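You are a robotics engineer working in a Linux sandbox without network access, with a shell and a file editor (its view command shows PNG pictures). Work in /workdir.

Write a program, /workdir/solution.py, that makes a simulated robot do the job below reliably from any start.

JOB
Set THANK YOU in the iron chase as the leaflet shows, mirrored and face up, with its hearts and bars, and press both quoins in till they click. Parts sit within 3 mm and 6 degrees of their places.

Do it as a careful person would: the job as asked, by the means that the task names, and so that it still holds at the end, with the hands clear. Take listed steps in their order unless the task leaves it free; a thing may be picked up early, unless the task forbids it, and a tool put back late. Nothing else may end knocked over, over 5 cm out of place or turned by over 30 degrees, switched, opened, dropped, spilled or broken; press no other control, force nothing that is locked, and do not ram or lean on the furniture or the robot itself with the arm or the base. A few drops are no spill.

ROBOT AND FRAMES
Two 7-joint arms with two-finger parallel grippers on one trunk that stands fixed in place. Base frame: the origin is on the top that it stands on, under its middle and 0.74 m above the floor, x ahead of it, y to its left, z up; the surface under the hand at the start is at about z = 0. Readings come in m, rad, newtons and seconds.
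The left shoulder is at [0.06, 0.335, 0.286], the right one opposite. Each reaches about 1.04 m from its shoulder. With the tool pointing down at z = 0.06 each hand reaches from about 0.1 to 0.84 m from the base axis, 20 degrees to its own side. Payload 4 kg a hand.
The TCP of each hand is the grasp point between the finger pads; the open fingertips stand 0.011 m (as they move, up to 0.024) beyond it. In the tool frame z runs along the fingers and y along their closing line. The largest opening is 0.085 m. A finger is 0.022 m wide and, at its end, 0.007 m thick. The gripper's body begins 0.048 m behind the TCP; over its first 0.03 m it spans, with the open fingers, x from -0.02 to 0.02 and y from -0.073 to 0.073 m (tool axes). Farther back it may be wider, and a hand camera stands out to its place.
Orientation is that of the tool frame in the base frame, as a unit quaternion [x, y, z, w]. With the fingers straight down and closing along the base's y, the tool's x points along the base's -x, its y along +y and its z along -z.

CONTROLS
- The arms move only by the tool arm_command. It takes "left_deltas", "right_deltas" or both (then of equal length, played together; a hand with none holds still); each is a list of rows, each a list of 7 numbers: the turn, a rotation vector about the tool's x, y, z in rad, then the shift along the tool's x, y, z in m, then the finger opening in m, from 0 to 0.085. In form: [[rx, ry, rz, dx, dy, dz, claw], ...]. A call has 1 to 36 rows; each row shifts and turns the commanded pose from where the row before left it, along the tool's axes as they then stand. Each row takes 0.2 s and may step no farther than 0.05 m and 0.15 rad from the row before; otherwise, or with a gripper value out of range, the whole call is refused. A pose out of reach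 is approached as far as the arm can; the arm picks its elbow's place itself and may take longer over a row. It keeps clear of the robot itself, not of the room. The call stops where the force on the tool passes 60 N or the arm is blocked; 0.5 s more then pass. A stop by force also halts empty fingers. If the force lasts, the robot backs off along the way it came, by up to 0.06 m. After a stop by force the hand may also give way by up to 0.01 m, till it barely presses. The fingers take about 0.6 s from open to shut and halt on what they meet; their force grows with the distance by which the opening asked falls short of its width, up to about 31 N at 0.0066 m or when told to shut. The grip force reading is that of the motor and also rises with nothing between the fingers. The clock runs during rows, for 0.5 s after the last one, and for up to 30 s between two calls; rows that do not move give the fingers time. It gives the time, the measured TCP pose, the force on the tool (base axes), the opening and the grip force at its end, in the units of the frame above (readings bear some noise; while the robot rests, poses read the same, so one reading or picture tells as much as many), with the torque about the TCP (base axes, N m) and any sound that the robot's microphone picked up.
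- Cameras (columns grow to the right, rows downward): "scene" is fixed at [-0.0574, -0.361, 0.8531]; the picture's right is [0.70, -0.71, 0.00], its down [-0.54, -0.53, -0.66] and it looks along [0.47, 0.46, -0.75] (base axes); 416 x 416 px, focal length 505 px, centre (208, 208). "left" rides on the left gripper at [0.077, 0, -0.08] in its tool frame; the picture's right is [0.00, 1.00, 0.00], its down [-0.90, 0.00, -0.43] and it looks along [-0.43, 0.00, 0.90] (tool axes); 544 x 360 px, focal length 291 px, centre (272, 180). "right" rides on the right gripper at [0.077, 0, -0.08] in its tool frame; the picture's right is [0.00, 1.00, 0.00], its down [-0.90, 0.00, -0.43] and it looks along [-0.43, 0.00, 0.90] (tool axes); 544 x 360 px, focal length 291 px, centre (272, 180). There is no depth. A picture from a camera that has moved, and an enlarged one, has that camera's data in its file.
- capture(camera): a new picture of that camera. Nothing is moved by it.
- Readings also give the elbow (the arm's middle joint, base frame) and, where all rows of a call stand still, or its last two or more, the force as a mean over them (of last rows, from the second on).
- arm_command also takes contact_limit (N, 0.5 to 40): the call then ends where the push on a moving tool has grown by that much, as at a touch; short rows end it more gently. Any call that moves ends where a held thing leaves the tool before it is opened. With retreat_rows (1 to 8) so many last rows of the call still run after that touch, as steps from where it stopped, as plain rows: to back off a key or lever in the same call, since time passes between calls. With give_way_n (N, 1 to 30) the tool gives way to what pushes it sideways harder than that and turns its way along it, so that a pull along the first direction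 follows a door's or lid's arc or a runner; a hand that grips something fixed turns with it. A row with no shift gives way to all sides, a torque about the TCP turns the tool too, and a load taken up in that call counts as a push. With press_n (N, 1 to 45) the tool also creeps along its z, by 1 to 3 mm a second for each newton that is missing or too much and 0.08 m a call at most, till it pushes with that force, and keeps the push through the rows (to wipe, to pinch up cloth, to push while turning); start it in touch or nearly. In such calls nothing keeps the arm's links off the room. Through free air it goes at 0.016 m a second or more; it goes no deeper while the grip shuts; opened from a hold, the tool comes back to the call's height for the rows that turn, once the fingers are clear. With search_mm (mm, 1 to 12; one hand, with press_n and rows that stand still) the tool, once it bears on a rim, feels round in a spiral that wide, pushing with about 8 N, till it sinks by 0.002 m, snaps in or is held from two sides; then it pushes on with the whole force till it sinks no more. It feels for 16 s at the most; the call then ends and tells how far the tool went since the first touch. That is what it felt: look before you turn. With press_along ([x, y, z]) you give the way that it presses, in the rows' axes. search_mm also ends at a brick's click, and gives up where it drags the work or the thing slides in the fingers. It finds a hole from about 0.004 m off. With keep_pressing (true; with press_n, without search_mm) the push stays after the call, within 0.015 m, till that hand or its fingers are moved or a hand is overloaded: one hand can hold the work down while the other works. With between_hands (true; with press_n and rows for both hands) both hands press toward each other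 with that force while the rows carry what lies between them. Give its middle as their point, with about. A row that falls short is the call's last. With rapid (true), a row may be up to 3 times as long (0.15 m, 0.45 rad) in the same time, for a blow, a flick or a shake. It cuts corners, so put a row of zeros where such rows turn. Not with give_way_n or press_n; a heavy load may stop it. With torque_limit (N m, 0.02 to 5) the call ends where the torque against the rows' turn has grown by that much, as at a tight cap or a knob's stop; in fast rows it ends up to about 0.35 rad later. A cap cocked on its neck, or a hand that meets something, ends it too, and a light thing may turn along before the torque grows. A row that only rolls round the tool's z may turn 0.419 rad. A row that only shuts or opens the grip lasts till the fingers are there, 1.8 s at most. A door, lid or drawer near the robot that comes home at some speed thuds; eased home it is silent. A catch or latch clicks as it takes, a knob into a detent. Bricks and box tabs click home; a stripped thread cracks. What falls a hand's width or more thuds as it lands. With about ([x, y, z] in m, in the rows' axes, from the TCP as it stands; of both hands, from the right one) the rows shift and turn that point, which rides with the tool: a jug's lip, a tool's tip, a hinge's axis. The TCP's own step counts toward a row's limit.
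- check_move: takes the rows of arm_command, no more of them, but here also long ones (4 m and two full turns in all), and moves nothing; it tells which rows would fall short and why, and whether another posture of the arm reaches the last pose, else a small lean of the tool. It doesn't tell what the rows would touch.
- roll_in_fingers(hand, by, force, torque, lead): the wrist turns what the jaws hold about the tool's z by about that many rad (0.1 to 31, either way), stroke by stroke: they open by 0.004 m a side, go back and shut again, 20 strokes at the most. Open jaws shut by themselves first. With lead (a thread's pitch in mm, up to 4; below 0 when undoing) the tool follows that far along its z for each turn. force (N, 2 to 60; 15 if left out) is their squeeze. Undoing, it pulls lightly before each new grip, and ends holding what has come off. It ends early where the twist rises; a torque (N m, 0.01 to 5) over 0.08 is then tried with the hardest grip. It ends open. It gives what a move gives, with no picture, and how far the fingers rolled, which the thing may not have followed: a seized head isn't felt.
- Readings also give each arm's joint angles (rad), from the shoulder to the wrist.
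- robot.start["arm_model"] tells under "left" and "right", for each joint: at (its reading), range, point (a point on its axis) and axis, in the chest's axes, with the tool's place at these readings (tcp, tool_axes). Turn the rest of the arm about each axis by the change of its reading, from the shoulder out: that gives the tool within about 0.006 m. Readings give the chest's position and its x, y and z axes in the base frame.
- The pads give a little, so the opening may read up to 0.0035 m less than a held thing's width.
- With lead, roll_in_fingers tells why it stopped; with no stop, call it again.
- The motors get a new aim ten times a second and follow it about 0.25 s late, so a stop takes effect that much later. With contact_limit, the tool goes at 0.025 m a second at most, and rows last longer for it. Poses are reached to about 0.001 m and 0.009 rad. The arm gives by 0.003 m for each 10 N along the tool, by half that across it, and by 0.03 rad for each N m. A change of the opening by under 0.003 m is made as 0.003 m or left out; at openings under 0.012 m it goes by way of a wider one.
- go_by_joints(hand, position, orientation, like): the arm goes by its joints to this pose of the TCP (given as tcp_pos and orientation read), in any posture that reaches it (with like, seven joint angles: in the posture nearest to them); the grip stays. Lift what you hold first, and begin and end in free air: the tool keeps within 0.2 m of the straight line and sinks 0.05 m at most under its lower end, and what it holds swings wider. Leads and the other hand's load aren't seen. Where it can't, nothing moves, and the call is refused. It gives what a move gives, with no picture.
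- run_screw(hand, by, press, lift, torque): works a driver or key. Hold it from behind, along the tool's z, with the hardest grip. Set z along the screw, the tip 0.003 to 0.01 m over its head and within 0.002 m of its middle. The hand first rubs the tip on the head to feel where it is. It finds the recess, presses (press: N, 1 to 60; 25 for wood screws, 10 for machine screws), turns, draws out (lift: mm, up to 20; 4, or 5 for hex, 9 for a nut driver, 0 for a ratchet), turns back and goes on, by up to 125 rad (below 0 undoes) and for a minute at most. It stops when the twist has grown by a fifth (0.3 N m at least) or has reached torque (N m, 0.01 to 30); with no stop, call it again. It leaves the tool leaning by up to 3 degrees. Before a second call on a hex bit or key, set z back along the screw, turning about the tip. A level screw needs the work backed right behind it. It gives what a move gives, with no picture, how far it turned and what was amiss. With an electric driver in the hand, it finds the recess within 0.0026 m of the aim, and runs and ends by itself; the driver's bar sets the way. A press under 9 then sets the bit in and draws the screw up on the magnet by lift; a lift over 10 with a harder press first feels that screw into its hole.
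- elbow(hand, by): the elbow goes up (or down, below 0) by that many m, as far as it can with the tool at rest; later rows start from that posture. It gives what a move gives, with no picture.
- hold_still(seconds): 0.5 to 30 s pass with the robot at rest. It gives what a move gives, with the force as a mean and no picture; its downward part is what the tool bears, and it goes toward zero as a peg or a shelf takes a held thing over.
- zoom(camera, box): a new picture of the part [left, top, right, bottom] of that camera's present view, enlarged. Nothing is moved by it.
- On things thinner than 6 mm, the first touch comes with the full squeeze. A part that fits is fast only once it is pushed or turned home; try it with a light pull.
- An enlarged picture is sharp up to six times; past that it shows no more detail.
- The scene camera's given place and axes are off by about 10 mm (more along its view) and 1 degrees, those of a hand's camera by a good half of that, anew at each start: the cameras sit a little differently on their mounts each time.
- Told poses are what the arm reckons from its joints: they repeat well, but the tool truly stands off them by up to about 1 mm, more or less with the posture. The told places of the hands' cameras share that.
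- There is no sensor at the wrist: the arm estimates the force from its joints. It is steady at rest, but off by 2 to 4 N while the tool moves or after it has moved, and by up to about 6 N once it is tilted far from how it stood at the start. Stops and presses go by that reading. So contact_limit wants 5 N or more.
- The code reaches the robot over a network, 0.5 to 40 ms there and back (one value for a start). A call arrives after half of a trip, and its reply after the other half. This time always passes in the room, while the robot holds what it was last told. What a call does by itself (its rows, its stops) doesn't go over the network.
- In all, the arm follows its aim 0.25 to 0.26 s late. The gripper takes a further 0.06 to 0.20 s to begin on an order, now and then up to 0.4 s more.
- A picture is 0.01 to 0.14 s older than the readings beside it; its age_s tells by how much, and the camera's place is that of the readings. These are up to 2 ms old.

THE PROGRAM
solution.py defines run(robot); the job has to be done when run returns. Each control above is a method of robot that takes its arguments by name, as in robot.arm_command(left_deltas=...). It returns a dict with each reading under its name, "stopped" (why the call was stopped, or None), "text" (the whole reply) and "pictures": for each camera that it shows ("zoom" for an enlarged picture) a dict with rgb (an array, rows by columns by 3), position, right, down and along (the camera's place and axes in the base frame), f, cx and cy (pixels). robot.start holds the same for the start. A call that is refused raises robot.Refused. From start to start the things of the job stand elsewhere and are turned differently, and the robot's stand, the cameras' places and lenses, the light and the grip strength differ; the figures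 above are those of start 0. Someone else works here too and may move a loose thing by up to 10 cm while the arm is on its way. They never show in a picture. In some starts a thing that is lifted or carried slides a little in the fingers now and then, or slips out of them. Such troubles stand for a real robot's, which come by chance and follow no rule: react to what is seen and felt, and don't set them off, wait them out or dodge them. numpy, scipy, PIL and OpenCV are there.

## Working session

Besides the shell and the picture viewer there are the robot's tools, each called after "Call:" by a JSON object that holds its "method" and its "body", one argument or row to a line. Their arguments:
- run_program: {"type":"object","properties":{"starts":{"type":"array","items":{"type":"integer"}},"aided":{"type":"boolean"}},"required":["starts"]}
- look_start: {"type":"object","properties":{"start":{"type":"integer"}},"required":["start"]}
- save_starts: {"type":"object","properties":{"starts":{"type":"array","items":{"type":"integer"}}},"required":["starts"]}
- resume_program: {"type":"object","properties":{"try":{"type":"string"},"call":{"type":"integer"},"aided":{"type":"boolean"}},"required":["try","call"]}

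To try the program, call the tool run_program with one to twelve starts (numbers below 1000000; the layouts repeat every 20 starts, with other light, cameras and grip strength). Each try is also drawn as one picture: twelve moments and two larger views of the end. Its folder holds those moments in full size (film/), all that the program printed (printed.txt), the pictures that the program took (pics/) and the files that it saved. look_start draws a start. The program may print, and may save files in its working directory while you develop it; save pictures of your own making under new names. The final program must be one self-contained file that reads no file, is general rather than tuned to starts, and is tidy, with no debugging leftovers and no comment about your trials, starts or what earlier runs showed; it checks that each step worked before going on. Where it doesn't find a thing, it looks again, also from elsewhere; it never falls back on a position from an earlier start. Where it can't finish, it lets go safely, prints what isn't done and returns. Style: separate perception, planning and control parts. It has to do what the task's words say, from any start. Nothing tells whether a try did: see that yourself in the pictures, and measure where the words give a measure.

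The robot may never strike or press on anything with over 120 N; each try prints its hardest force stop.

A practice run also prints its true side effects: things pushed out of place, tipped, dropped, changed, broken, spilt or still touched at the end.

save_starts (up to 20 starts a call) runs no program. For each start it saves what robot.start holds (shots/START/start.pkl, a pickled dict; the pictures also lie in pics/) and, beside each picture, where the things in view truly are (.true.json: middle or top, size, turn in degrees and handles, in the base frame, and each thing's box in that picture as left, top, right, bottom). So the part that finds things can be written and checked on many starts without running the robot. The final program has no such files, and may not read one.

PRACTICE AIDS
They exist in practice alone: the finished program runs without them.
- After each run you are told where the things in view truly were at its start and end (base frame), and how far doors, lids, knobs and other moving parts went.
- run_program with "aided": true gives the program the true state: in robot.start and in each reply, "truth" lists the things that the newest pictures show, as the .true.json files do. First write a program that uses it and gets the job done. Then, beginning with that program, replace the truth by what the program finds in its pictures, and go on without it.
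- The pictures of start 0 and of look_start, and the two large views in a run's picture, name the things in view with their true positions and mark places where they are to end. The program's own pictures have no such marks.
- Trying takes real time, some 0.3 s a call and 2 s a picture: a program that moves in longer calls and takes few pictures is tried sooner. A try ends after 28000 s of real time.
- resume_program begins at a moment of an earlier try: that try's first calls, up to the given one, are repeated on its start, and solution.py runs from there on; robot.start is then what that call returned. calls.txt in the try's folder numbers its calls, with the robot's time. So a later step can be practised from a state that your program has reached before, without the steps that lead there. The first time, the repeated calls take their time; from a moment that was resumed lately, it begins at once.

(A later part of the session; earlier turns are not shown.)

```bash
cd /workdir; cat src/e_plan.py
```

```text
# ================================================================ planning: the scene, reach and routes

DOWN = np.diag([-1.0, 1.0, -1.0])
UPPER_ARM, FOREARM, LINK = 0.421, 0.314, 0.09
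HOVER = 0.05                    # the hand comes down on everything from this far above it
ROW_TURN = 0.135                # rad a row
SLACK = 0.06                    # rad that a chosen pose leaves to every joint


def column(foot, radius, height):
    """Four boxes that together make an eight-sided column."""
    half = np.array([radius, radius * np.tan(np.pi / 8)])
    return [box_between((*-half, 0), (*half, height), foot.turned(spin(k * np.pi / 4))) for k in range(4)]


class Scene:
    """What is known to stand on the table."""

    def __init__(self, shoulders):
        self.robot = [box_between((-0.022, -0.022, 0), (0.022, 0.022, 0.9), Pose(AXES[0] * 0.008, turn([0, -0.15, 0]))),
                      box_between((-0.1, -0.036, 0), (0.082, 0.036, 0.095)), *column(level(0, 0, 0), 0.06, 0.06),
                      *(box for shoulder in shoulders for box in column(level(*shoulder[:2], 0), 0.052, 0.2))]
        self.chase = self.leaflet = None
        self.parts, self.lost = [], []              # the loose parts; those that have left their places unseen
        self.views, self.failed = [], []            # wide views of the table; picks that went wrong
        self.bumps = []                             # where fingertips met something low, such as a tray's rim
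        self.filled = {}                            # the part at each slot
        self.jammed, self.locked = set(), set()     # slots whose parts wouldn't be pushed home; whose quoins clicked

    @property
    def leaflet_box(self):
        return box_between((*-LEAFLET / 2, -0.09), (*LEAFLET / 2, 0), self.leaflet)

    @property
    def screens(self):
        return [self.leaflet_box, *self.robot] if self.leaflet else []

    def obstacles(self, but=None, floor=0.0):
        """All that the hand must keep off. Till the leaflet is found, that is everything ahead below its height."""
        boxes = [box_between((-2, -2, -1), (2, 2, floor)), *self.robot]
        if not self.leaflet:
            boxes += [box_between((0.25, -2, 0), (2, 2, LEAFLET[1] * np.sin(LEAFLET_SLOPE) + 0.01)),
                      box_between((-2, -2, 0), (2, 2, 0.12))]
        else:
            inner, outer = CHASE_INSIDE / 2, CHASE_INSIDE / 2 + WALL
            boxes += [self.leaflet_box.grown(8 * MM),
                      box_between((-2, 0.16, 0), (2, 1, 1), level(*self.leaflet.p[:2], 0, self.leaflet.yaw)),
                      box_between((*-CHASE_PLATE / 2, -FLOOR), (*CHASE_PLATE / 2, 0), self.chase)]
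            boxes += [box_between((*side * low, 0), (*side * outer, WALL_HEIGHT), self.chase) for side in (-1, 1)
                      for low in (np.array([inner[0], -outer[1]]), np.array([-outer[0], inner[1]]))]
        boxes += [part.box for part in self.parts + list(self.filled.values()) if part is not but]
        return Solid.of(boxes + self.bumps)

    def note_bump(self, tool, opening):
        for tip in finger_boxes(opening)[::2]:
            corners = tool.out(tip.corners)
            foot = level(*corners.mean(0)[:2], 0, lean_and_yaw(tool)[1])
            if corners[:, 2].min() < TRAY_RIM + 2.5 * MM:
                self.bumps.append(box_between((-PAD / 2, -TIP / 2, 0), (PAD / 2, TIP / 2, TRAY_RIM), foot))

    def over_plate(self, point):
        return np.all(np.abs(self.chase.into(point)[:2]) < CHASE_PLATE / 2)

    def floors_at(self, point):
        """The heights at which a part may rest there."""
        return [FLOOR] if self.over_plate(point) else [0.0, TRAY_FLOOR]

    def home_of(self, slot, part):
        """The slot's pose; of a symmetric part's two, the one that it is nearer to."""
        home = self.chase @ slot.pose
        return home.turned(spin(np.pi)) if part.kind.symmetric and home.R[:, 0] @ part.pose.R[:, 0] < 0 else home

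    def misfit(self, slot, part):
        """How the part lies off its slot: the offset in the chase's axes, and the angle."""
        home = self.home_of(slot, part)
        return (part.pose.p - home.p) @ self.chase.R, home.angle_to(part.pose)

    def error(self, slot):
        """How far the slot's part lies off it, as a share of what the job allows.

        The walls keep packed parts from lying too far left or away; a quoin has play till it is pressed in.
        """
        offset, angle = self.misfit(slot, self.filled[slot])
        play = 1.5 * MM if slot.kind.slotted and slot not in self.locked else 0.0
        off = offset[:2] if slot.kind.slotted else np.maximum(offset[:2] * [1, -1], 0)
        return max((length(off) - play) / TOLERANCE, angle / ANGLE_TOLERANCE)

    def is_near(self, slot, part):
        """Whether the part stands so close to the slot that pushes will bring it home."""
        (x, y, z), angle = self.misfit(slot, part)
        return part.upright and -0.003 < x < 0.022 and -0.016 < y < 0.003 and abs(z) < 0.003 and angle < 0.3

    def best_for(self, slot):
        """The loose part to work on for this slot, if one is known."""
        home = self.chase @ slot.pose
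        return max((part for part in self.parts if part.kind is slot.kind), default=None,
                   key=lambda part: min(part.sure, 0.75) - 0.3 * home.apart(part.pose))

    def update(self, old, new):
        self.parts = [part for part in self.parts if part is not old] + [new] * (new is not None)
        return new


def tool_axes(yaw, pitch=0.0):
    """Fingers down, turned about the upright and then leant about their closing line."""
    return spin(yaw) @ DOWN @ turn([0, pitch, 0])


def lean_and_yaw(tool):
    axis = np.cross(UP, -tool.R[:, 2])
    lean = unit(axis) * np.arctan2(length(axis), -tool.R[2, 2])
    return lean, Pose(tool.p, turn(-lean) @ tool.R @ DOWN).yaw


@lru_cache
def hand_boxes(opening):
    return finger_boxes(opening) + linkage_boxes(opening) + HAND_BODY


def link_between(a, b):
    along = unit(b - a)
    across = unit(np.cross(UP, along))
    return Box(Pose((a + b) / 2, np.array([along, across, np.cross(along, across)]).T), np.array([length(b - a), LINK, LINK]))


@dataclass(frozen=True, eq=False)
class Limb:
    """An arm with its elbow up, as far as planning needs it."""
    side: str
    shoulder: np.ndarray

    @property
    def outward(self):
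        return np.sign(self.shoulder[1])

    def posture(self, tool):
        """The elbow, the wrist, the joints' angles, and how far (rad) these are from their limits."""
        wrist = tool.out([0, 0, -WRIST])
        reach = wrist - self.shoulder
        span = np.clip(length(reach), 0.2, UPPER_ARM + FOREARM - MM)
        ahead = unit(reach * [1, 1, 0])
        stoop = (np.arccos(unit(reach)[2])
                 - np.arccos((UPPER_ARM ** 2 + span ** 2 - FOREARM ** 2) / (2 * UPPER_ARM * span)))
        elbow = self.shoulder + UPPER_ARM * (np.sin(stoop) * ahead + np.cos(stoop) * UP)
        flex = np.arccos((span ** 2 - UPPER_ARM ** 2 - FOREARM ** 2) / (2 * UPPER_ARM * FOREARM))
        hinge = np.cross(unit(wrist - elbow), tool.R[:, 2])
        bend = np.arccos(np.clip(unit(wrist - elbow) @ tool.R[:, 2], -1, 1))
        twist = np.arctan2(hinge @ tool.R[:, 0], -hinge @ tool.R[:, 1])
        slack = min(stoop - 0.05, flex - 0.45, 2.45 - flex, 2.05 - bend, hinge @ np.cross(UP, ahead) - 0.08,
                    2.8 - abs(twist))
        bearing = np.arctan2(ahead[1], ahead[0])
        return elbow, wrist, [-self.outward * bearing, stoop, 0.0, flex, 0.0, bend, -self.outward * twist], slack

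    def slack(self, tool):
        return self.posture(tool)[3]

    def awkwardness(self, tool):
        _, _, joints, slack = self.posture(tool)
        return 0.1 * abs(joints[6] - 1) + 2 * max(0.25 - slack, 0) + 3 * max(joints[0] - 1, 0)

    def room(self, tool, hand, obstacles):
        """How far the hand (a solid in the tool's axes) and the links stay from the obstacles."""
        elbow, wrist, _, _ = self.posture(tool)
        links = Solid.of([link_between(self.shoulder, elbow), link_between(elbow, wrist)])
        return min(hand.at(tool).gap(obstacles), links.gap(obstacles))

    def room_down_to(self, tool, opening, obstacles):
        """The same on the way straight down to the pose; below zero if that is out of reach."""
        poses = [tool.shifted(UP * rise) for rise in (0, HOVER, 0.01, 0.022)]
        if min(self.slack(pose) for pose in poses[:2]) < SLACK:
            return -1.0
        hand = Solid.of(hand_boxes(opening))
        room = self.room(tool, hand, obstacles)
        return min(room, *(hand.at(pose).gap(obstacles) for pose in poses[1:])) if room > 0 else room

    @property
    def rest_pose(self):
        return Pose(self.shoulder * [1, 1, 0] + [0.37, 0.1 * self.outward, 0.33], tool_axes(self.outward * np.pi / 2))


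def glide(start, goal, stride, via=None, long_way=False):
    """The poses, a row apart, from start to goal. The tool leans and turns evenly on the way."""
    (lean0, yaw0), (lean1, yaw1) = lean_and_yaw(start), lean_and_yaw(goal)
    swing = wrap(yaw1 - yaw0)
    swing -= long_way * np.sign(swing) * 2 * np.pi
    points = np.array([start.p, goal.p] if via is None else [start.p, via, goal.p])
    runs = np.r_[0, np.cumsum(length(np.diff(points, axis=0)) + 1e-9)]
    count = int(max(runs[-1] / stride, np.hypot(swing, length(lean1 - lean0)) / ROW_TURN)) + 1
    return [Pose(np.array([np.interp(share * runs[-1], runs, column) for column in points.T]),
                 turn(lean0 + share * (lean1 - lean0)) @ spin(yaw0 + share * swing) @ DOWN)
            for share in np.arange(1, count + 1) / count]


def plan_route(limb, start, goal, hand, obstacles, stride):
    """The shortest of a few ways that stays in reach and clear of the obstacles; or None."""
    least_slack = min(limb.slack(start) - 0.02, limb.slack(goal) - 0.02, 0.0)
    least_room = min(0.8 * limb.room(start, hand, obstacles) - MM, 0.8 * limb.room(goal, hand, obstacles), 6 * MM)
    height = max(start.p[2], goal.p[2])
    vias = product(np.arange(0.15, 0.6, 0.1), np.arange(-0.55, 0.6, 0.1), (height, height + 0.08))
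    vias = sorted(map(np.array, vias), key=lambda via: length(via - start.p) + length(via - goal.p))
    for via, long_way in product([None] + vias[:60], (False, True)):
        path = glide(start, goal, stride, via, long_way)
        if (all(limb.slack(pose) > least_slack for pose in path)
                and all(limb.room(pose, hand, obstacles) > least_room for pose in path)):
            return path
    return None


def viewpoints(limb, scene, target, distance, yaw, slant, raised):
    """Tool poses whose camera sees the target, so many rad above the picture's middle; those most as wished first."""
    obstacles, hand = scene.obstacles(), Solid.of(hand_boxes(OPEN))
    changes = product(np.radians(np.arange(-150, 181, 30)), (0, -0.15, 0.15, 0.3, 0.45, -0.3), (1, 0.85, 1.2))
    for swing, nod, scale in sorted(changes, key=lambda c: 0.5 * abs(c[0]) + 2 * abs(c[1]) + 2 * abs(c[2] - 1)):
        axes = tool_axes(yaw + swing, LENS_TILT - raised - slant - nod)
        tool = Pose(target - axes @ LENS.out(turn([raised, 0, 0]) @ UP * distance * scale), axes)
        if (limb.slack(tool) > SLACK and limb.room(tool, hand, obstacles) > 0.015
                and not any(screen.hides(tool.out(LENS.p), target) for screen in scene.screens)):
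            yield tool


# ================================================================ planning: grips, transfers and pushes

LEANS = np.radians([0, *range(10, 61, 10), *range(-10, -61, -10)])
LEAST_ROOM = 0.3 * MM
WIDEST = OPEN - 8 * MM          # of what the fingers can take


@dataclass(frozen=True)
class Method:
    """How a kind of part is brought to its slot. Lengths are in mm."""
    across: int                 # the part's axis along which the fingers close
    tips: float                 # the fingertips' height above its foot
    set_off: tuple = (0, 0)     # where it is set down, seen from its slot: the fingers need that room
    along: float = 0            # how far to the right of its middle it is taken
    push_tips: float = 0        # the fingertips' height when they push it home; a quoin isn't pushed


def method_for(kind):
    return {LONG_BAR: Method(1, 5, (16, -5), 48, 9.5), SIDE_BAR: Method(1, 7, (7, -9), 0, 9.5),
            BRASS_QUOIN: Method(0, 13), STEEL_QUOIN: Method(1, 13)}.get(kind, Method(1, 10, (5, -11), 0, 7.5))


@dataclass(frozen=True, eq=False)
class Pick:
    limb: Limb
    tool: Pose
    width: float                # of the part between the fingers
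    opening: float              # with which they come down
    cost: float


@dataclass(frozen=True, eq=False)
class Transfer:
    pick: Pick
    target: Pose                # of the part
    cost: float
    final: bool = False         # into the chase, not to a place on the way


def gripping(part, across, sign, lean, tips, along):
    """The tool closed on that axis of the part, its tips' middle at that height and that far to the side."""
    box, axis = part.box, part.pose.R[:, across]
    sideways = unit(np.cross(axis, UP))
    upward = np.cross(sideways, axis)
    axes = np.array([-sign * sideways, sign * axis, -upward]).T @ turn([0, lean, 0])
    middle = box.pose.p + upward * (part.foot + tips - box.pose.p[2]) + along * sideways
    return Pose(middle - axes[:, 2] * tip_reach(box.size[across]), axes)


def shortfall(room, wished):
    return max(1 - room / wished, 0)


def distinct(options, pick_of):
    """The options by rising cost; of those that take the part with the same arm and the same axes, only the first."""
    first = {}
    for option in sorted(options, key=lambda option: option.cost):
        first.setdefault((pick_of(option).limb, *pick_of(option).tool.R.round(2).flat), option)
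    return list(first.values())


def plan_picks(hands, scene, part, grips):
    """The ways to take the part with these grips (cost, axis, tool). Hands: each limb with its tool's pose."""
    obstacles = scene.obstacles(part, np.clip(part.foot, 0, TRAY_FLOOR))
    for (limb, (now, surcharge)), (cost, across, tool) in product(hands.items(), grips):
        width = part.box.size[across]
        for spare in (16 * MM, 9 * MM, 5 * MM):
            opening = round(min(width + spare, OPEN), 4)
            room = limb.room_down_to(tool, opening, obstacles)
            if room > 2 * MM or room == -1:
                break
        if room > LEAST_ROOM:
            failures = sum(pick.limb is limb and tool.apart(pick.tool) < 0.01 and tool.angle_to(pick.tool) < 0.25
                           for pick in scene.failed)
            cost += (surcharge + limb.awkwardness(tool) + shortfall(room, 4 * MM) + shortfall(spare, 16 * MM)
                     + 0.05 * now.angle_to(tool) + 1.5 * failures)
            yield Pick(limb, tool, width, opening, cost)


def upright_grips(part, across, tips, alongs):
    """Grips on a part that stays the way up that it is. On a tray the fingertips keep above its rim."""
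    top = part.box.corners[:, 2].max() - part.foot - (RELIEF if part.kind.face else 0)
    if part.foot > TRAY_FLOOR / 2 or part.kind.face:
        tips = max(tips, TRAY_RIM + MM - part.foot)
    for sign, lean, rise, (shift, along) in product((1, -1), LEANS, np.arange(0, 7, 2) * MM, alongs):
        height = tips + rise + 0.25 * PAD * abs(np.sin(lean))
        if height - PAD / 2 * abs(np.sin(lean)) < top - 4 * MM and height < top - 2 * MM:
            cost = 3 * abs(lean) + 0.15 * (rise + abs(shift)) / MM
            yield cost, across, gripping(part, across, sign, lean, height, along + shift)


def rolling_grips(part, across):
    """Grips that stop short of the part's middle, so the fingertips clear the ground whichever way up it is set down."""
    half = part.box.pose.p[2] - part.foot
    for sign, lean in product((1, -1), LEANS):
        tool = gripping(part, across, sign, lean, max(half, 2 * half - 0.02), 0.0)
        for short in (4, 6) if half > 8 * MM else (5, 4):
            yield 0.1 * short, across, tool.shifted(-tool.R[:, 2] * short * MM)


def rolls_left(kind, axes):
    """How many quarter turns about a gripped axis a part with these axes is from standing upright."""
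    up = np.argmax(np.abs(axes[2]))
    if up == 2:
        return 0 if axes[2, 2] > 0 else 2
    return 1 if kind.size[1 - up] < WIDEST else 2


def setting_cost(limb, tool, width, obstacles):
    """What it costs to set a part down with the tool there and let go; infinite where that can't be done."""
    room = limb.room_down_to(tool, round(width + 4 * MM, 4), obstacles)
    return limb.awkwardness(tool) + shortfall(room, 1.5 * MM) if room > LEAST_ROOM else np.inf


def direct_transfers(hands, scene, part, slot):
    """The ways to bring the part to its slot with one grip."""
    method, obstacles = method_for(part.kind), scene.obstacles(part)
    target = scene.chase @ slot.pose.shifted(np.r_[method.set_off, 0] * MM)
    for end in (1, -1) if part.kind.symmetric else (1,):
        goal = target.turned(spin(np.pi * (end < 0)))
        alongs = [(shift * MM, end * method.along * MM) for shift in (0, -3, 3)]
        grips = list(upright_grips(part, method.across, method.tips * MM, alongs))
        for pick in plan_picks(hands, scene, part, grips):
            cost = setting_cost(pick.limb, goal @ part.pose.inverse() @ pick.tool, pick.width, obstacles)
            if cost < np.inf:
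                yield Transfer(pick, goal, pick.cost + cost, final=True)


def free_spots(scene, part):
    """Places of bare, even ground with room for the part and the hand; the handiest first."""
    radius, obstacles = length(part.kind.size[:2]) / 2 + 0.025, scene.obstacles(part, -0.05)
    space = Solid.of(column(level(0, 0, 0), radius, 0.15))
    spots = [level(x, y, 0) for x in np.arange(0.12, 0.56, 0.03) for y in np.arange(-0.42, 0.43, 0.03)]
    rated = sorted((spot.apart(scene.chase) + 0.3 * spot.apart(part.pose) - 3 * room, k) for k, spot in enumerate(spots)
                   if (room := space.at(spot).gap(obstacles, 0.06)) > 0)
    chosen = []
    for _, k in rated:
        if all(spots[k].apart(other) > 0.05 for other in chosen) and is_bare(scene.views, spots[k], radius, scene.screens):
            chosen.append(spots[k])
            yield spots[k]


def staging_picks(hands, scene, part, across):
    if rolls_left(part.kind, part.pose.R):
        grips = rolling_grips(part, across)
    else:
        play = max(part.kind.size[1 - across] / 2 - 12 * MM, 5 * MM)
        alongs = [(share * 3 * MM, share * (play - 3 * MM)) for share in (0, -1, 1)]
        grips = upright_grips(part, across, min(method_for(part.kind).tips, 10) * MM, alongs)
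    return distinct(plan_picks(hands, scene, part, list(grips)), lambda pick: pick)


def staging_transfers(hands, scene, part):
    """The ways to bring the part to a free spot, where it can be taken anew; if it fell over, a turn nearer upright."""
    kind, rolls = part.kind, rolls_left(part.kind, part.pose.R)
    spots, obstacles = list(islice(free_spots(scene, part), 6)), scene.obstacles(part)
    for across in np.flatnonzero((kind.size < WIDEST) & (np.abs(part.pose.R[2]) < 0.6)):
        picks = staging_picks(hands, scene, part, across)
        for way in (way for way in CUBE_TURNS if way[0, across] == 1 and rolls_left(kind, way) <= rolls):
            leans = {pick: np.arccos(np.clip(-way[2] @ part.pose.R.T @ pick.tool.R[:, 2], -1, 1)) for pick in picks}
            costs = {pick: pick.cost + 4 + 10 * (0 < rolls == rolls_left(kind, way)) + 2 * (rolls > 0) * lean ** 4
                     for pick, lean in leans.items() if lean < LEANS.max() + 0.1}
            for pick, (rank, spot), eighth in product(sorted(costs, key=costs.get)[:8], enumerate(spots), range(8)):
                axes = spin(scene.chase.yaw + eighth * np.pi / 4) @ way
                goal = Part(kind, Pose(spot.p, axes)).resting_at(0.0).pose
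                tool = goal @ part.pose.inverse() @ pick.tool
                cost = costs[pick] + setting_cost(pick.limb, tool, pick.width, obstacles) + 0.1 * rank
                if cost < np.inf:
                    cost += 0.1 * goal.angle_to(scene.chase) + 3 * shortfall(pick.limb.slack(tool), 0.3)
                    yield Transfer(pick, goal, cost)


def plan_transfers(hands, scene, part, slot):
    """The ways to bring the part on toward its slot, the best first. Without a slot it is laid aside."""
    if slot and part.upright:
        yield from distinct(direct_transfers(hands, scene, part, slot), lambda transfer: transfer.pick)[:10]
    yield from distinct(staging_transfers(hands, scene, part), lambda transfer: transfer.pick)


@dataclass(frozen=True, eq=False)
class Push:
    """A stroke of the shut fingertips, and where it leaves the part."""
    start: Pose
    end: Pose
    moved: Part


def plan_push(limb, now, scene, part, slot, axis):
    """The best stroke that drives the part to the far wall (axis 1) or the left one (axis 0); or None."""
    way, side = scene.chase.R[:, axis] * (2 * axis - 1), scene.chase.R[:, 1 - axis]
    tips, obstacles = method_for(part.kind).push_tips * MM, scene.obstacles(part)
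    home, thick = scene.home_of(slot, part), tips + TIP_LENGTH < part.kind.size[2]
    back, home_back = (min(Part(part.kind, pose).box.corners @ way) for pose in (part.pose, home))
    options = []
    for quarter, shift, run_up in product(range(4), (0, -3, 3, -6, 6), (3, 1.5)):
        lead = (FINGER if thick else TIP) if quarter % 2 != axis else PAD / 2
        middle = Pose(part.pose.p + side * shift * MM, tool_axes(scene.chase.yaw + quarter * np.pi / 2))
        middle = middle.at_height(FLOOR + tips + tip_reach(0))
        start, stop = (middle.shifted(way * (face - lead - middle.p @ way)) for face in (back - run_up * MM, home_back))
        room = limb.room_down_to(start, 0.0, obstacles)
        if room > LEAST_ROOM:
            last_room = Solid.of(finger_boxes(0.0)).at(stop.shifted(-way * 1.5 * MM)).gap(obstacles)
            cost = (2 * shortfall(room, 4 * MM) + shortfall(last_room, 1.2 * MM) + 0.03 * abs(shift) + 0.5 * (run_up < 3)
                    + 0.2 * now.angle_to(start) + limb.awkwardness(start))
            options.append((cost, start, stop.shifted(way * 2 * MM)))
    if not options:
        return None
    moved = Pose(part.pose.p + way * ((home.p - part.pose.p) @ way), home.R)
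    return Push(*min(options, key=lambda option: option[0])[1:], part.at(moved))
```

```bash
cd /workdir; cat src/g_job.py
```

```text
# ================================================================ the job

CARRY_HEIGHT = 0.042            # of a held part's foot: just over everything that lies about
TIGHT, NEAR_ENOUGH = 0.4, 0.75  # shares of the tolerance
TRIES = 16                      # at one step
CALIBRATION = [(1.0, 0.2, 0.1, 0.28), (0.3, 0.1, 0, 0.17), (1.6, 0.4, 0, 0.17), (3.1, 0.1, 0, 0.17), (4.4, 0.2, 0, 0.17),
               (4.2, 0.3, -0.08, 0.28), (2.4, 0.0, -0.1, 0.28)]         # yaw, slant, aim off to the side, distance
SURVEY = [(0.14, 0.1), (0.38, 0.12), (0.55, 0.32), (0.33, 0.3), (0.42, 0.48), (0.16, 0.5)]
SECOND_SURVEY = [(0.26, 0.02), (0.44, 0.02), (0.44, 0.24), (0.64, 0.4), (0.5, 0.58), (0.28, 0.58), (0.05, 0.54),
                 (0.26, 0.4), (0.22, 0.2), (0.04, 0.17)]


class Job:
    def __init__(self, robot):
        self.arms = [Arm(robot, side) for side in ("left", "right")]
        self.scene = Scene([arm.limb.shoulder for arm in self.arms])
        self.arm = self.arms[0]         # the one at work; the other is at rest
        self.refused = robot.Refused
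        self.beat = cycle([(np.array([x, side * y, 0]), None) for side in (1, -1) for x, y in SECOND_SURVEY])

    @property
    def clicks(self):
        return sum(arm.clicks for arm in self.arms)

    # ---------------------------------------------------------------- getting about

    def route_to(self, goal, but=None):
        arm, obstacles = self.arm, self.scene.obstacles(but)
        return plan_route(arm.limb, arm.pose, goal, arm.solid, obstacles, CARRYING if arm.held else SWIFT)

    def go(self, goal):
        path = self.route_to(goal)
        if not path:
            raise Trouble("no clear way")
        self.arm.follow(path)

    def use(self, limb):
        """Takes this arm into use, once the other is out of its way."""
        if limb is not self.arm.limb:
            self.rest()
            self.arm = next(arm for arm in self.arms if arm.limb is limb)
        return self.arm

    def rest(self):
        arm = self.arm
        self.go(arm.limb.rest_pose)
        if arm.wound_up:
            arm.unwind(arm.limb.rest_pose)

    def hands(self):
        """For each limb: where its tool is, and what it costs to change over to it."""
        return {arm.limb: (arm.pose, 0.0 if arm is self.arm else 0.6) for arm in self.arms}

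    def face(self, target, distance, yaw=None, slant=0.0, raised=0.0):
        """Points the working arm's camera at the target. Gives whether it could."""
        yaw = lean_and_yaw(self.arm.pose)[1] if yaw is None else yaw
        for tool in islice(viewpoints(self.arm.limb, self.scene, target, distance, yaw, slant, raised), 4):
            path = self.route_to(tool)
            if path and self.arm.can_follow(path):
                self.arm.follow(path)
                return True
        return False

    # ---------------------------------------------------------------- looking round

    def prepare(self):
        """Finds the chase and the leaflet, calibrates both cameras on the chase and takes stock of the parts."""
        for arm in sorted(self.arms, key=lambda arm: -arm.limb.outward * arm.pose.p[1]):
            arm.move(arm.pose.at_height(max(arm.pose.p[2], arm.limb.rest_pose.p[2])), SWIFT)
            arm.unwind(arm.limb.rest_pose)
        self.find_fixtures()
        for arm in self.arms:
            self.use(arm.limb)
            self.calibrate_camera()
        for arm in self.arms[::-1]:
            self.use(arm.limb)
            for x, y in SURVEY:
                self.scan(np.array([x, y * arm.limb.outward, 0]), 0.33)

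    def find_fixtures(self):
        scene, views = self.scene, [arm.first_view for arm in self.arms]
        for x, y in ((0.36, 0.03), (0.42, -0.1), (0.4, 0.12), (0.3, -0.1), (0.45, 0.0), (0.3, 0.05)):
            if self.face(np.array([x, y, 0]), 0.42, np.pi / 2, 0.15):
                views.append(self.arm.look())
                scene.chase = scene.chase or find_chase(views[-1])
                if scene.chase and len(views) > 3:
                    scene.leaflet = find_leaflet(views, scene.chase)
                    if scene.leaflet:
                        return
        raise Trouble("the chase or the leaflet was not found")

    def calibrate_camera(self):
        arm, scene, views = self.arm, self.scene, []
        for attempt in range(3):
            for yaw, slant, aside, distance in CALIBRATION:
                yaw = arm.limb.outward * (yaw + 0.3 * attempt)
                if self.face(scene.chase.p + spin(yaw) @ [0, aside, 0], distance + 0.02 * attempt, yaw, slant, 0.1):
                    views.append(arm.look())
            arm.camera.white = neutral_colour(views)
            chase = calibrate(arm.camera, views, scene.chase)
            if chase:
                if arm is self.arms[0]:
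                    scene.chase = chase
                arm.datum = scene.chase @ chase.inverse()
                return
        raise Trouble(f"the {arm.side} camera could not be calibrated")

    def scan(self, target, distance, yaw=None):
        """Looks at the table round the target and adds the upright parts that are new. Gives the view, if it got one."""
        scene = self.scene
        if not self.face(target, distance, self.arm.limb.outward * np.pi / 2 if yaw is None else yaw):
            return None
        wide, close_looks = self.arm.look(), []
        scene.views.append(wide)
        for guess in guess_parts(wide, scene.screens):
            guess = slid_to(guess, wide, np.mean(scene.floors_at(guess.pose.p)))
            if any(overlap(guess, part) for part in [p for p in scene.parts if p.sure > 0.8] + [*scene.filled.values()]):
                continue
            if not guess.kind.face and fit_part(guess, [wide], (4, 2.5, 1.5)).sure < 0.4:
                continue
            close = next((view for view in close_looks if view.share_of(guess.box.grown(6 * MM).corners) == 1), None)
            if not close:
                close_looks.append(close := self.arm.look_at(guess.box, 0.025))
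            part = examine(guess, close)
            rivals = [other for other in scene.parts if overlap(part, other)]
            if part.sure > max([SURE] + [rival.sure for rival in rivals]):
                scene.parts = [other for other in scene.parts if other not in rivals] + [part]
        return wide

    def look_all_round(self, part):
        """Slanting views of the part, and of the space over it, from four sides."""
        space = Box(level(*part.pose.p + UP * 0.01), part.kind.size.max() * (1 - UP) + UP * 0.045)
        yaw = lean_and_yaw(self.arm.pose)[1]
        return [self.arm.look_at(space, 0.015) for quarter in range(4)
                if self.face(space.pose.p, 0.19, yaw + quarter * np.pi / 2, 0.7)]

    def study(self, kind, wide, studied):
        """Takes a closer look at what may be a fallen part of this kind in the wide view. Gives it, if it is one."""
        scene = self.scene
        known, placed = scene.parts + list(scene.filled.values()), [p for p in scene.filled.values() if p.kind is kind]
        fresh = (guess for guess in guess_fallen(kind, wide, scene.screens)
                 if not any(overlap(guess, other) for other in scene.parts + placed + studied))
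        for guess in islice(fresh, 3):
            studied.append(guess)
            views = self.look_all_round(guess)
            if len(views) > 2:
                part = see_fallen(guess, wide.pose.p, views, [other.box for other in known])
                if part.sure > SURE and not any(overlap(part, other) for other in known):
                    return part
        return None

    def search(self, kind, places, distance):
        """Looks at these places (each with a yaw) till another part of the kind turns up, whichever way up. Gives it."""
        scene, known, studied = self.scene, self.scene.parts, []
        for target, yaw in places:
            if target[1] * self.arm.limb.outward < -0.12:
                self.use(next(arm.limb for arm in self.arms if arm is not self.arm))
            self.arm.set_fingers(OPEN)
            wide = self.scan(target, distance, yaw)
            found = next((part for part in scene.parts
                          if part.kind is kind and not any(overlap(part, other) for other in known)), None)
            if wide and (not found or found.sure < 0.8):
                scene.update(found, None)
                found = scene.update(None, self.study(kind, wide, studied) or found)
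            if found:
                return found
        return None

    def seek(self, part):
        """Looks for a part round where it was last known to be."""
        here, outward = part.pose.at_height(0).p, self.arm.limb.outward
        places = [(here + [x, y * outward, 0], yaw * outward) for x, y, yaw in ((0, 0, 1.6), (0, 0.05, 3.1), (-0.04, 0, 0))]
        return self.search(part.kind, places, 0.24)

    def look_before_taking(self, part, pick):
        """Brings the hand over the part, seeing it from two sides on the way. Gives the part as it is now."""
        arm, hover, views = self.use(pick.limb), pick.tool.shifted(UP * HOVER), []
        arm.set_fingers(pick.opening)
        asides = [hover.shifted(hover.R[:, 1] * side * 0.055 + UP * 0.015) for side in (1, -1)]
        asides = [pose for pose in asides if arm.limb.slack(pose) > 0
                  and arm.limb.room(pose, arm.solid, self.scene.obstacles()) > 0.01]
        for pose in sorted(asides, key=arm.pose.apart)[:1] + [hover]:
            self.go(pose)
            views.append(arm.look_at(part.box, 0.012))
        seen = locate(part, views, self.scene.floors_at(part.pose.p))
        if seen.sure < SURE:
            self.scene.update(part, None)
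            self.scene.lost.append(part)
            raise Trouble("it is not where it was")
        return self.scene.update(part, seen)

    def inspect(self):
        """Looks into the chase and notes how its parts stand. One that two looks don't show is sought nearby."""
        scene, unseen = self.scene, set(self.scene.filled)
        for swing in (0, 1.6):
            if not self.face(scene.chase.p, 0.27, lean_and_yaw(self.arm.pose)[1] + swing, raised=0.22):
                raise Trouble("no view of the chase")
            view = self.arm.look_at(Box(scene.chase, np.r_[CHASE_INSIDE + 2 * WALL, 0]), 0.004)
            expected = [part.at(scene.home_of(slot, part)) for slot, part in scene.filled.items()]
            for slot, part in zip(list(scene.filled), see_in_chase(expected, view, scene.chase)):
                if slot in unseen and part.sure > 0.5:
                    scene.filled[slot] = part
                    unseen.remove(slot)
            if not unseen:
                return
        for slot in unseen:
            part = scene.filled.pop(slot)
            found = self.seek(part)
            if not found or scene.is_near(slot, found):
                scene.update(found, None)
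                scene.filled[slot] = found or replace(part, sure=0.0)

    # ---------------------------------------------------------------- moving parts

    def choose_transfer(self, part, slot):
        """The best transfer for which there is a way, and which the robot itself finds in reach."""
        for plan in plan_transfers(self.hands(), self.scene, part, slot):
            arm, tool = self.use(plan.pick.limb), plan.pick.tool
            held = part.at(tool.inverse() @ part.pose)
            lifted, over = (part.at(pose).resting_at(CARRY_HEIGHT).pose @ held.pose.inverse()
                            for pose in (part.pose, plan.target))
            approach = self.route_to(tool.shifted(UP * HOVER))
            loaded = Solid.of([*hand_boxes(round(plan.pick.width, 3)), held.box])
            carry = approach and plan_route(arm.limb, lifted, over, loaded, self.scene.obstacles(part), SWIFT)
            if carry and arm.can_follow(approach, [tool, lifted], carry, [plan.target @ held.pose.inverse()]):
                return plan
        raise Trouble("no way to take it")

    def take(self, part, pick):
        arm = self.arm
        arm.set_fingers(pick.opening)
        arm.move(pick.tool.shifted(UP * 0.022))
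        if arm.feel(pick.tool, 8.0) > 2.5 * MM:
            self.scene.note_bump(arm.pose, pick.opening)
            raise Trouble("the fingers met something on their way down")
        arm.set_fingers(max(pick.width - 0.012, 0.0))
        if not -3.5 * MM < arm.width - pick.width < 1.5 * MM:
            arm.set_fingers(pick.opening)
            raise Trouble("the grip missed")
        arm.held = part.at(arm.pose.inverse() @ part.pose)
        self.scene.update(part, None)

    def check_hold(self):
        """Makes sure that the part is still held, and measures how it sits in the fingers."""
        arm = self.arm
        if not arm.gripping:
            raise Trouble("it slipped out")
        seen = see_held(arm.load, arm.look_at(arm.load.box, 0.008))
        arm.held = seen.at(arm.pose.inverse() @ seen.pose)

    def tool_for(self, target):
        return target @ self.arm.held.pose.inverse()

    def carry_over(self, target):
        arm = self.arm
        arm.move(arm.pose.shifted(UP * (CARRY_HEIGHT - arm.load.foot)))
        self.go(self.tool_for(arm.held.at(target).resting_at(CARRY_HEIGHT).pose))
        self.check_hold()

    def set_down(self, target):
        """Lowers the held part till it rests, and lets go. A quoin that meets its lane's rim is tried a little aside."""
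        arm, across = self.arm, target.R[:, np.argmin(self.arm.held.kind.size[:2])]
        arm.move(self.tool_for(target).shifted(UP * 0.025))
        for shift in (0, 1.3, -1.3, 2.6, -2.6) if arm.held.kind.slotted else (0,):
            place = target.shifted(across * shift * MM)
            tool = self.tool_for(place)
            if shift:
                arm.follow([arm.pose.shifted(UP * 4 * MM), tool.at_height(arm.pose.p[2] + 4 * MM)])
            if arm.feel(tool.shifted(UP * -4 * MM), 6.0, 7.5 * MM) < 11 * MM:
                return self.let_go(place)
        raise Trouble("it met something on its way down")

    def let_go(self, place):
        arm = self.arm
        if not arm.gripping:
            raise Trouble("it slipped out")
        part, arm.held = self.scene.update(None, arm.held.at(place)), None
        arm.set_fingers(arm.width + 5 * MM)
        arm.move(arm.pose.shifted(UP * max(0.03, part.box.corners[:, 2].max() + 0.04 - arm.pose.p[2])))
        return part

    def fetch(self, part, slot):
        """Goes to the part, sees how it lies now and grips it. Gives that, and the transfer that the grip is for."""
        plan, kind = self.choose_transfer(part, slot), part.kind
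        try:
            for _ in range(3):
                part = self.look_before_taking(part, plan.pick)
                if part.kind is not kind:
                    raise Trouble(f"it is the {part.kind.name}")
                plan = self.choose_transfer(part, slot)
                if plan.pick.limb is self.arm.limb and self.arm.pose.angle_to(plan.pick.tool) < 0.25:
                    break
            self.go(plan.pick.tool.shifted(UP * HOVER))
            self.take(part, plan.pick)
        except Trouble:
            self.scene.failed.append(plan.pick)
            raise
        return part, plan

    def transfer(self, part, slot):
        """Takes the part and sets it down at its slot, or at a free spot. Gives the part if it is now at the slot."""
        part, plan = self.fetch(part, slot)
        try:
            self.carry_over(plan.target)
            part = self.set_down(plan.target)
        except Trouble:
            if self.arm.held and self.arm.gripping:
                self.scene.failed.append(plan.pick)
                self.carry_over(part.pose)
                self.set_down(part.pose)
            raise
        return part if plan.final else None

    def push_home(self, slot):
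        """Pushes the slot's part against what lies beyond it, then against what lies to its left."""
        arm, scene = self.arm, self.scene
        for axis in (1, 0):
            part = scene.filled[slot]
            offset, angle = scene.misfit(slot, part)
            wanted = offset[axis] * (1 - 2 * axis) > 0.8 * MM or angle > TIGHT * ANGLE_TOLERANCE
            push = wanted and plan_push(arm.limb, arm.pose, scene, part, slot, axis)
            if push:
                above = push.start.at_height(FLOOR + 0.03 + tip_reach(0))
                arm.set_fingers(0.0)
                self.go(above)
                if arm.feel(push.start, 8.0) < 2.5 * MM:
                    arm.feel(push.end, 5.0, 4.5 * MM)
                    scene.filled[slot] = push.moved
                    arm.move(push.start, CAREFUL / 2)
                arm.move(arm.pose.at_height(above.p[2]))

    # ---------------------------------------------------------------- the steps

    def pack(self, newest):
        """Pushes what stands in the chase home and looks, till all is in place. What won't go has to come out again."""
        scene, astray = self.scene, [newest]
        for wished in (TIGHT, TIGHT, NEAR_ENOUGH, NEAR_ENOUGH):
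            for slot in astray[::-1]:
                if not slot.kind.slotted:
                    self.push_home(slot)
            self.inspect()
            astray = [slot for slot in FORME
                      if slot in scene.filled and scene.error(slot) > (wished if slot is newest else NEAR_ENOUGH)]
            if not astray:
                return
        for slot in astray:
            if scene.error(slot) > (1 if slot is newest else 2) and slot not in scene.locked:
                scene.jammed.add(slot)
                scene.update(None, scene.filled.pop(slot))

    def fill(self, slot):
        """One try at filling the slot. Whatever would be in the way in the chase is first laid aside."""
        scene, clicks = self.scene, self.clicks
        while scene.lost:
            self.seek(scene.lost.pop())
        for later in FORME[FORME.index(slot):]:
            if later in scene.filled and later not in scene.locked:
                scene.update(None, scene.filled.pop(later))
        inside = [part for part in scene.parts if scene.over_plate(part.pose.p)]
        if len(inside) > 1 or inside and inside[0].kind is not slot.kind:
            self.transfer(inside[-1], None)
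            return
        part = (inside[0] if inside else
                scene.best_for(slot) or self.search(slot.kind, islice(self.beat, len(SECOND_SURVEY)), 0.28))
        if not part:
            raise Trouble("it was not found")
        if slot.kind.slotted or slot in scene.jammed or not scene.is_near(slot, part):
            part = self.transfer(part, slot)
        if part:
            scene.update(part, None)
            scene.filled[slot] = part
            if slot.kind.slotted and self.clicks > clicks:
                scene.locked.add(slot)
            self.pack(slot)

    def get_clear(self):
        """Puts down what the hand still holds, or notes where it was lost, and raises the hand over what lies about."""
        arm, height = self.arm, CARRY_HEIGHT + 0.04
        if arm.held and arm.gripping:
            arm.feel(arm.pose.shifted(UP * -(arm.load.foot + 4 * MM)), 6.0)
            self.let_go(arm.load.pose)
        elif arm.held:
            self.scene.lost.append(arm.load)
            arm.held = None
        if arm.pose.p[2] < height - 5 * MM:
            arm.run(glide(arm.pose, arm.pose.at_height(height), CAREFUL))

    def lock(self, slot):
        """Presses the slot's quoin down with the shut fingertips till it clicks."""
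        arm, quoin, clicks = self.arm, self.scene.filled[slot], self.clicks
        middle = quoin.pose.at_height(FLOOR + slot.kind.size[2] + tip_reach(0)).p
        tops = [Pose(middle, tool_axes(self.scene.chase.yaw + quarter * np.pi / 2)) for quarter in range(4)]
        top = min(tops, key=lambda top: 0.2 * arm.pose.angle_to(top) + arm.limb.awkwardness(top)
                  + 10 * (arm.limb.room_down_to(top, 0.0, self.scene.obstacles(quoin)) < MM))
        arm.set_fingers(0.0)
        self.go(top.shifted(UP * 0.02))
        for force in (22, 30, 38):
            arm.move(top.shifted(UP * 5 * MM))
            arm.feel(top.shifted(UP * -0.02), force, 0.022, 2 * MM)
            if self.clicks > clicks:
                self.scene.locked.add(slot)
                break
        arm.move(top.shifted(UP * 0.03))
        if slot not in self.scene.locked:
            self.pack(slot)

    def steps_left(self):
        """Each step that is still to do, as its slot and the action."""
        return ([(slot, self.fill) for slot in FORME if slot not in self.scene.filled]
                + [(slot, self.lock) for slot in FORME if slot.kind.slotted and slot not in self.scene.locked])

    def attempt(self, action, *arguments):
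        """Carries out the action with the hand clear. Gives whether it went without trouble."""
        try:
            self.get_clear()
            action(*arguments)
            return True
        except (Trouble, self.refused) as trouble:
            print(f"{action.__name__} {' '.join(slot.kind.name for slot in arguments)}: {trouble}")
            return False

    def work(self):
        tries = Counter()
        if self.attempt(self.prepare):
            while self.steps_left() and tries[step := self.steps_left()[0]] < TRIES:
                tries[step] += 1
                self.attempt(step[1], step[0])
            if self.scene.filled:
                self.attempt(self.inspect)
        self.attempt(self.rest) or self.attempt(self.rest)

    def faults(self):
        """What is not as the job wants it."""
        scene = self.scene
        for slot in FORME:
            if slot not in scene.filled:
                yield f"the {slot.kind.name} is not in the chase"
            elif scene.filled[slot].sure < 0.5 or scene.error(slot) > 1:
                yield f"the {slot.kind.name} was not seen at its place"
            elif slot.kind.slotted and slot not in scene.locked:
                yield f"the {slot.kind.name} has not clicked"


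def run(robot):
    job = Job(robot)
    job.work()
    faults = list(job.faults())
    print(f"Not done: {'; '.join(faults)}." if faults else "The forme is set and both quoins have clicked.")
```

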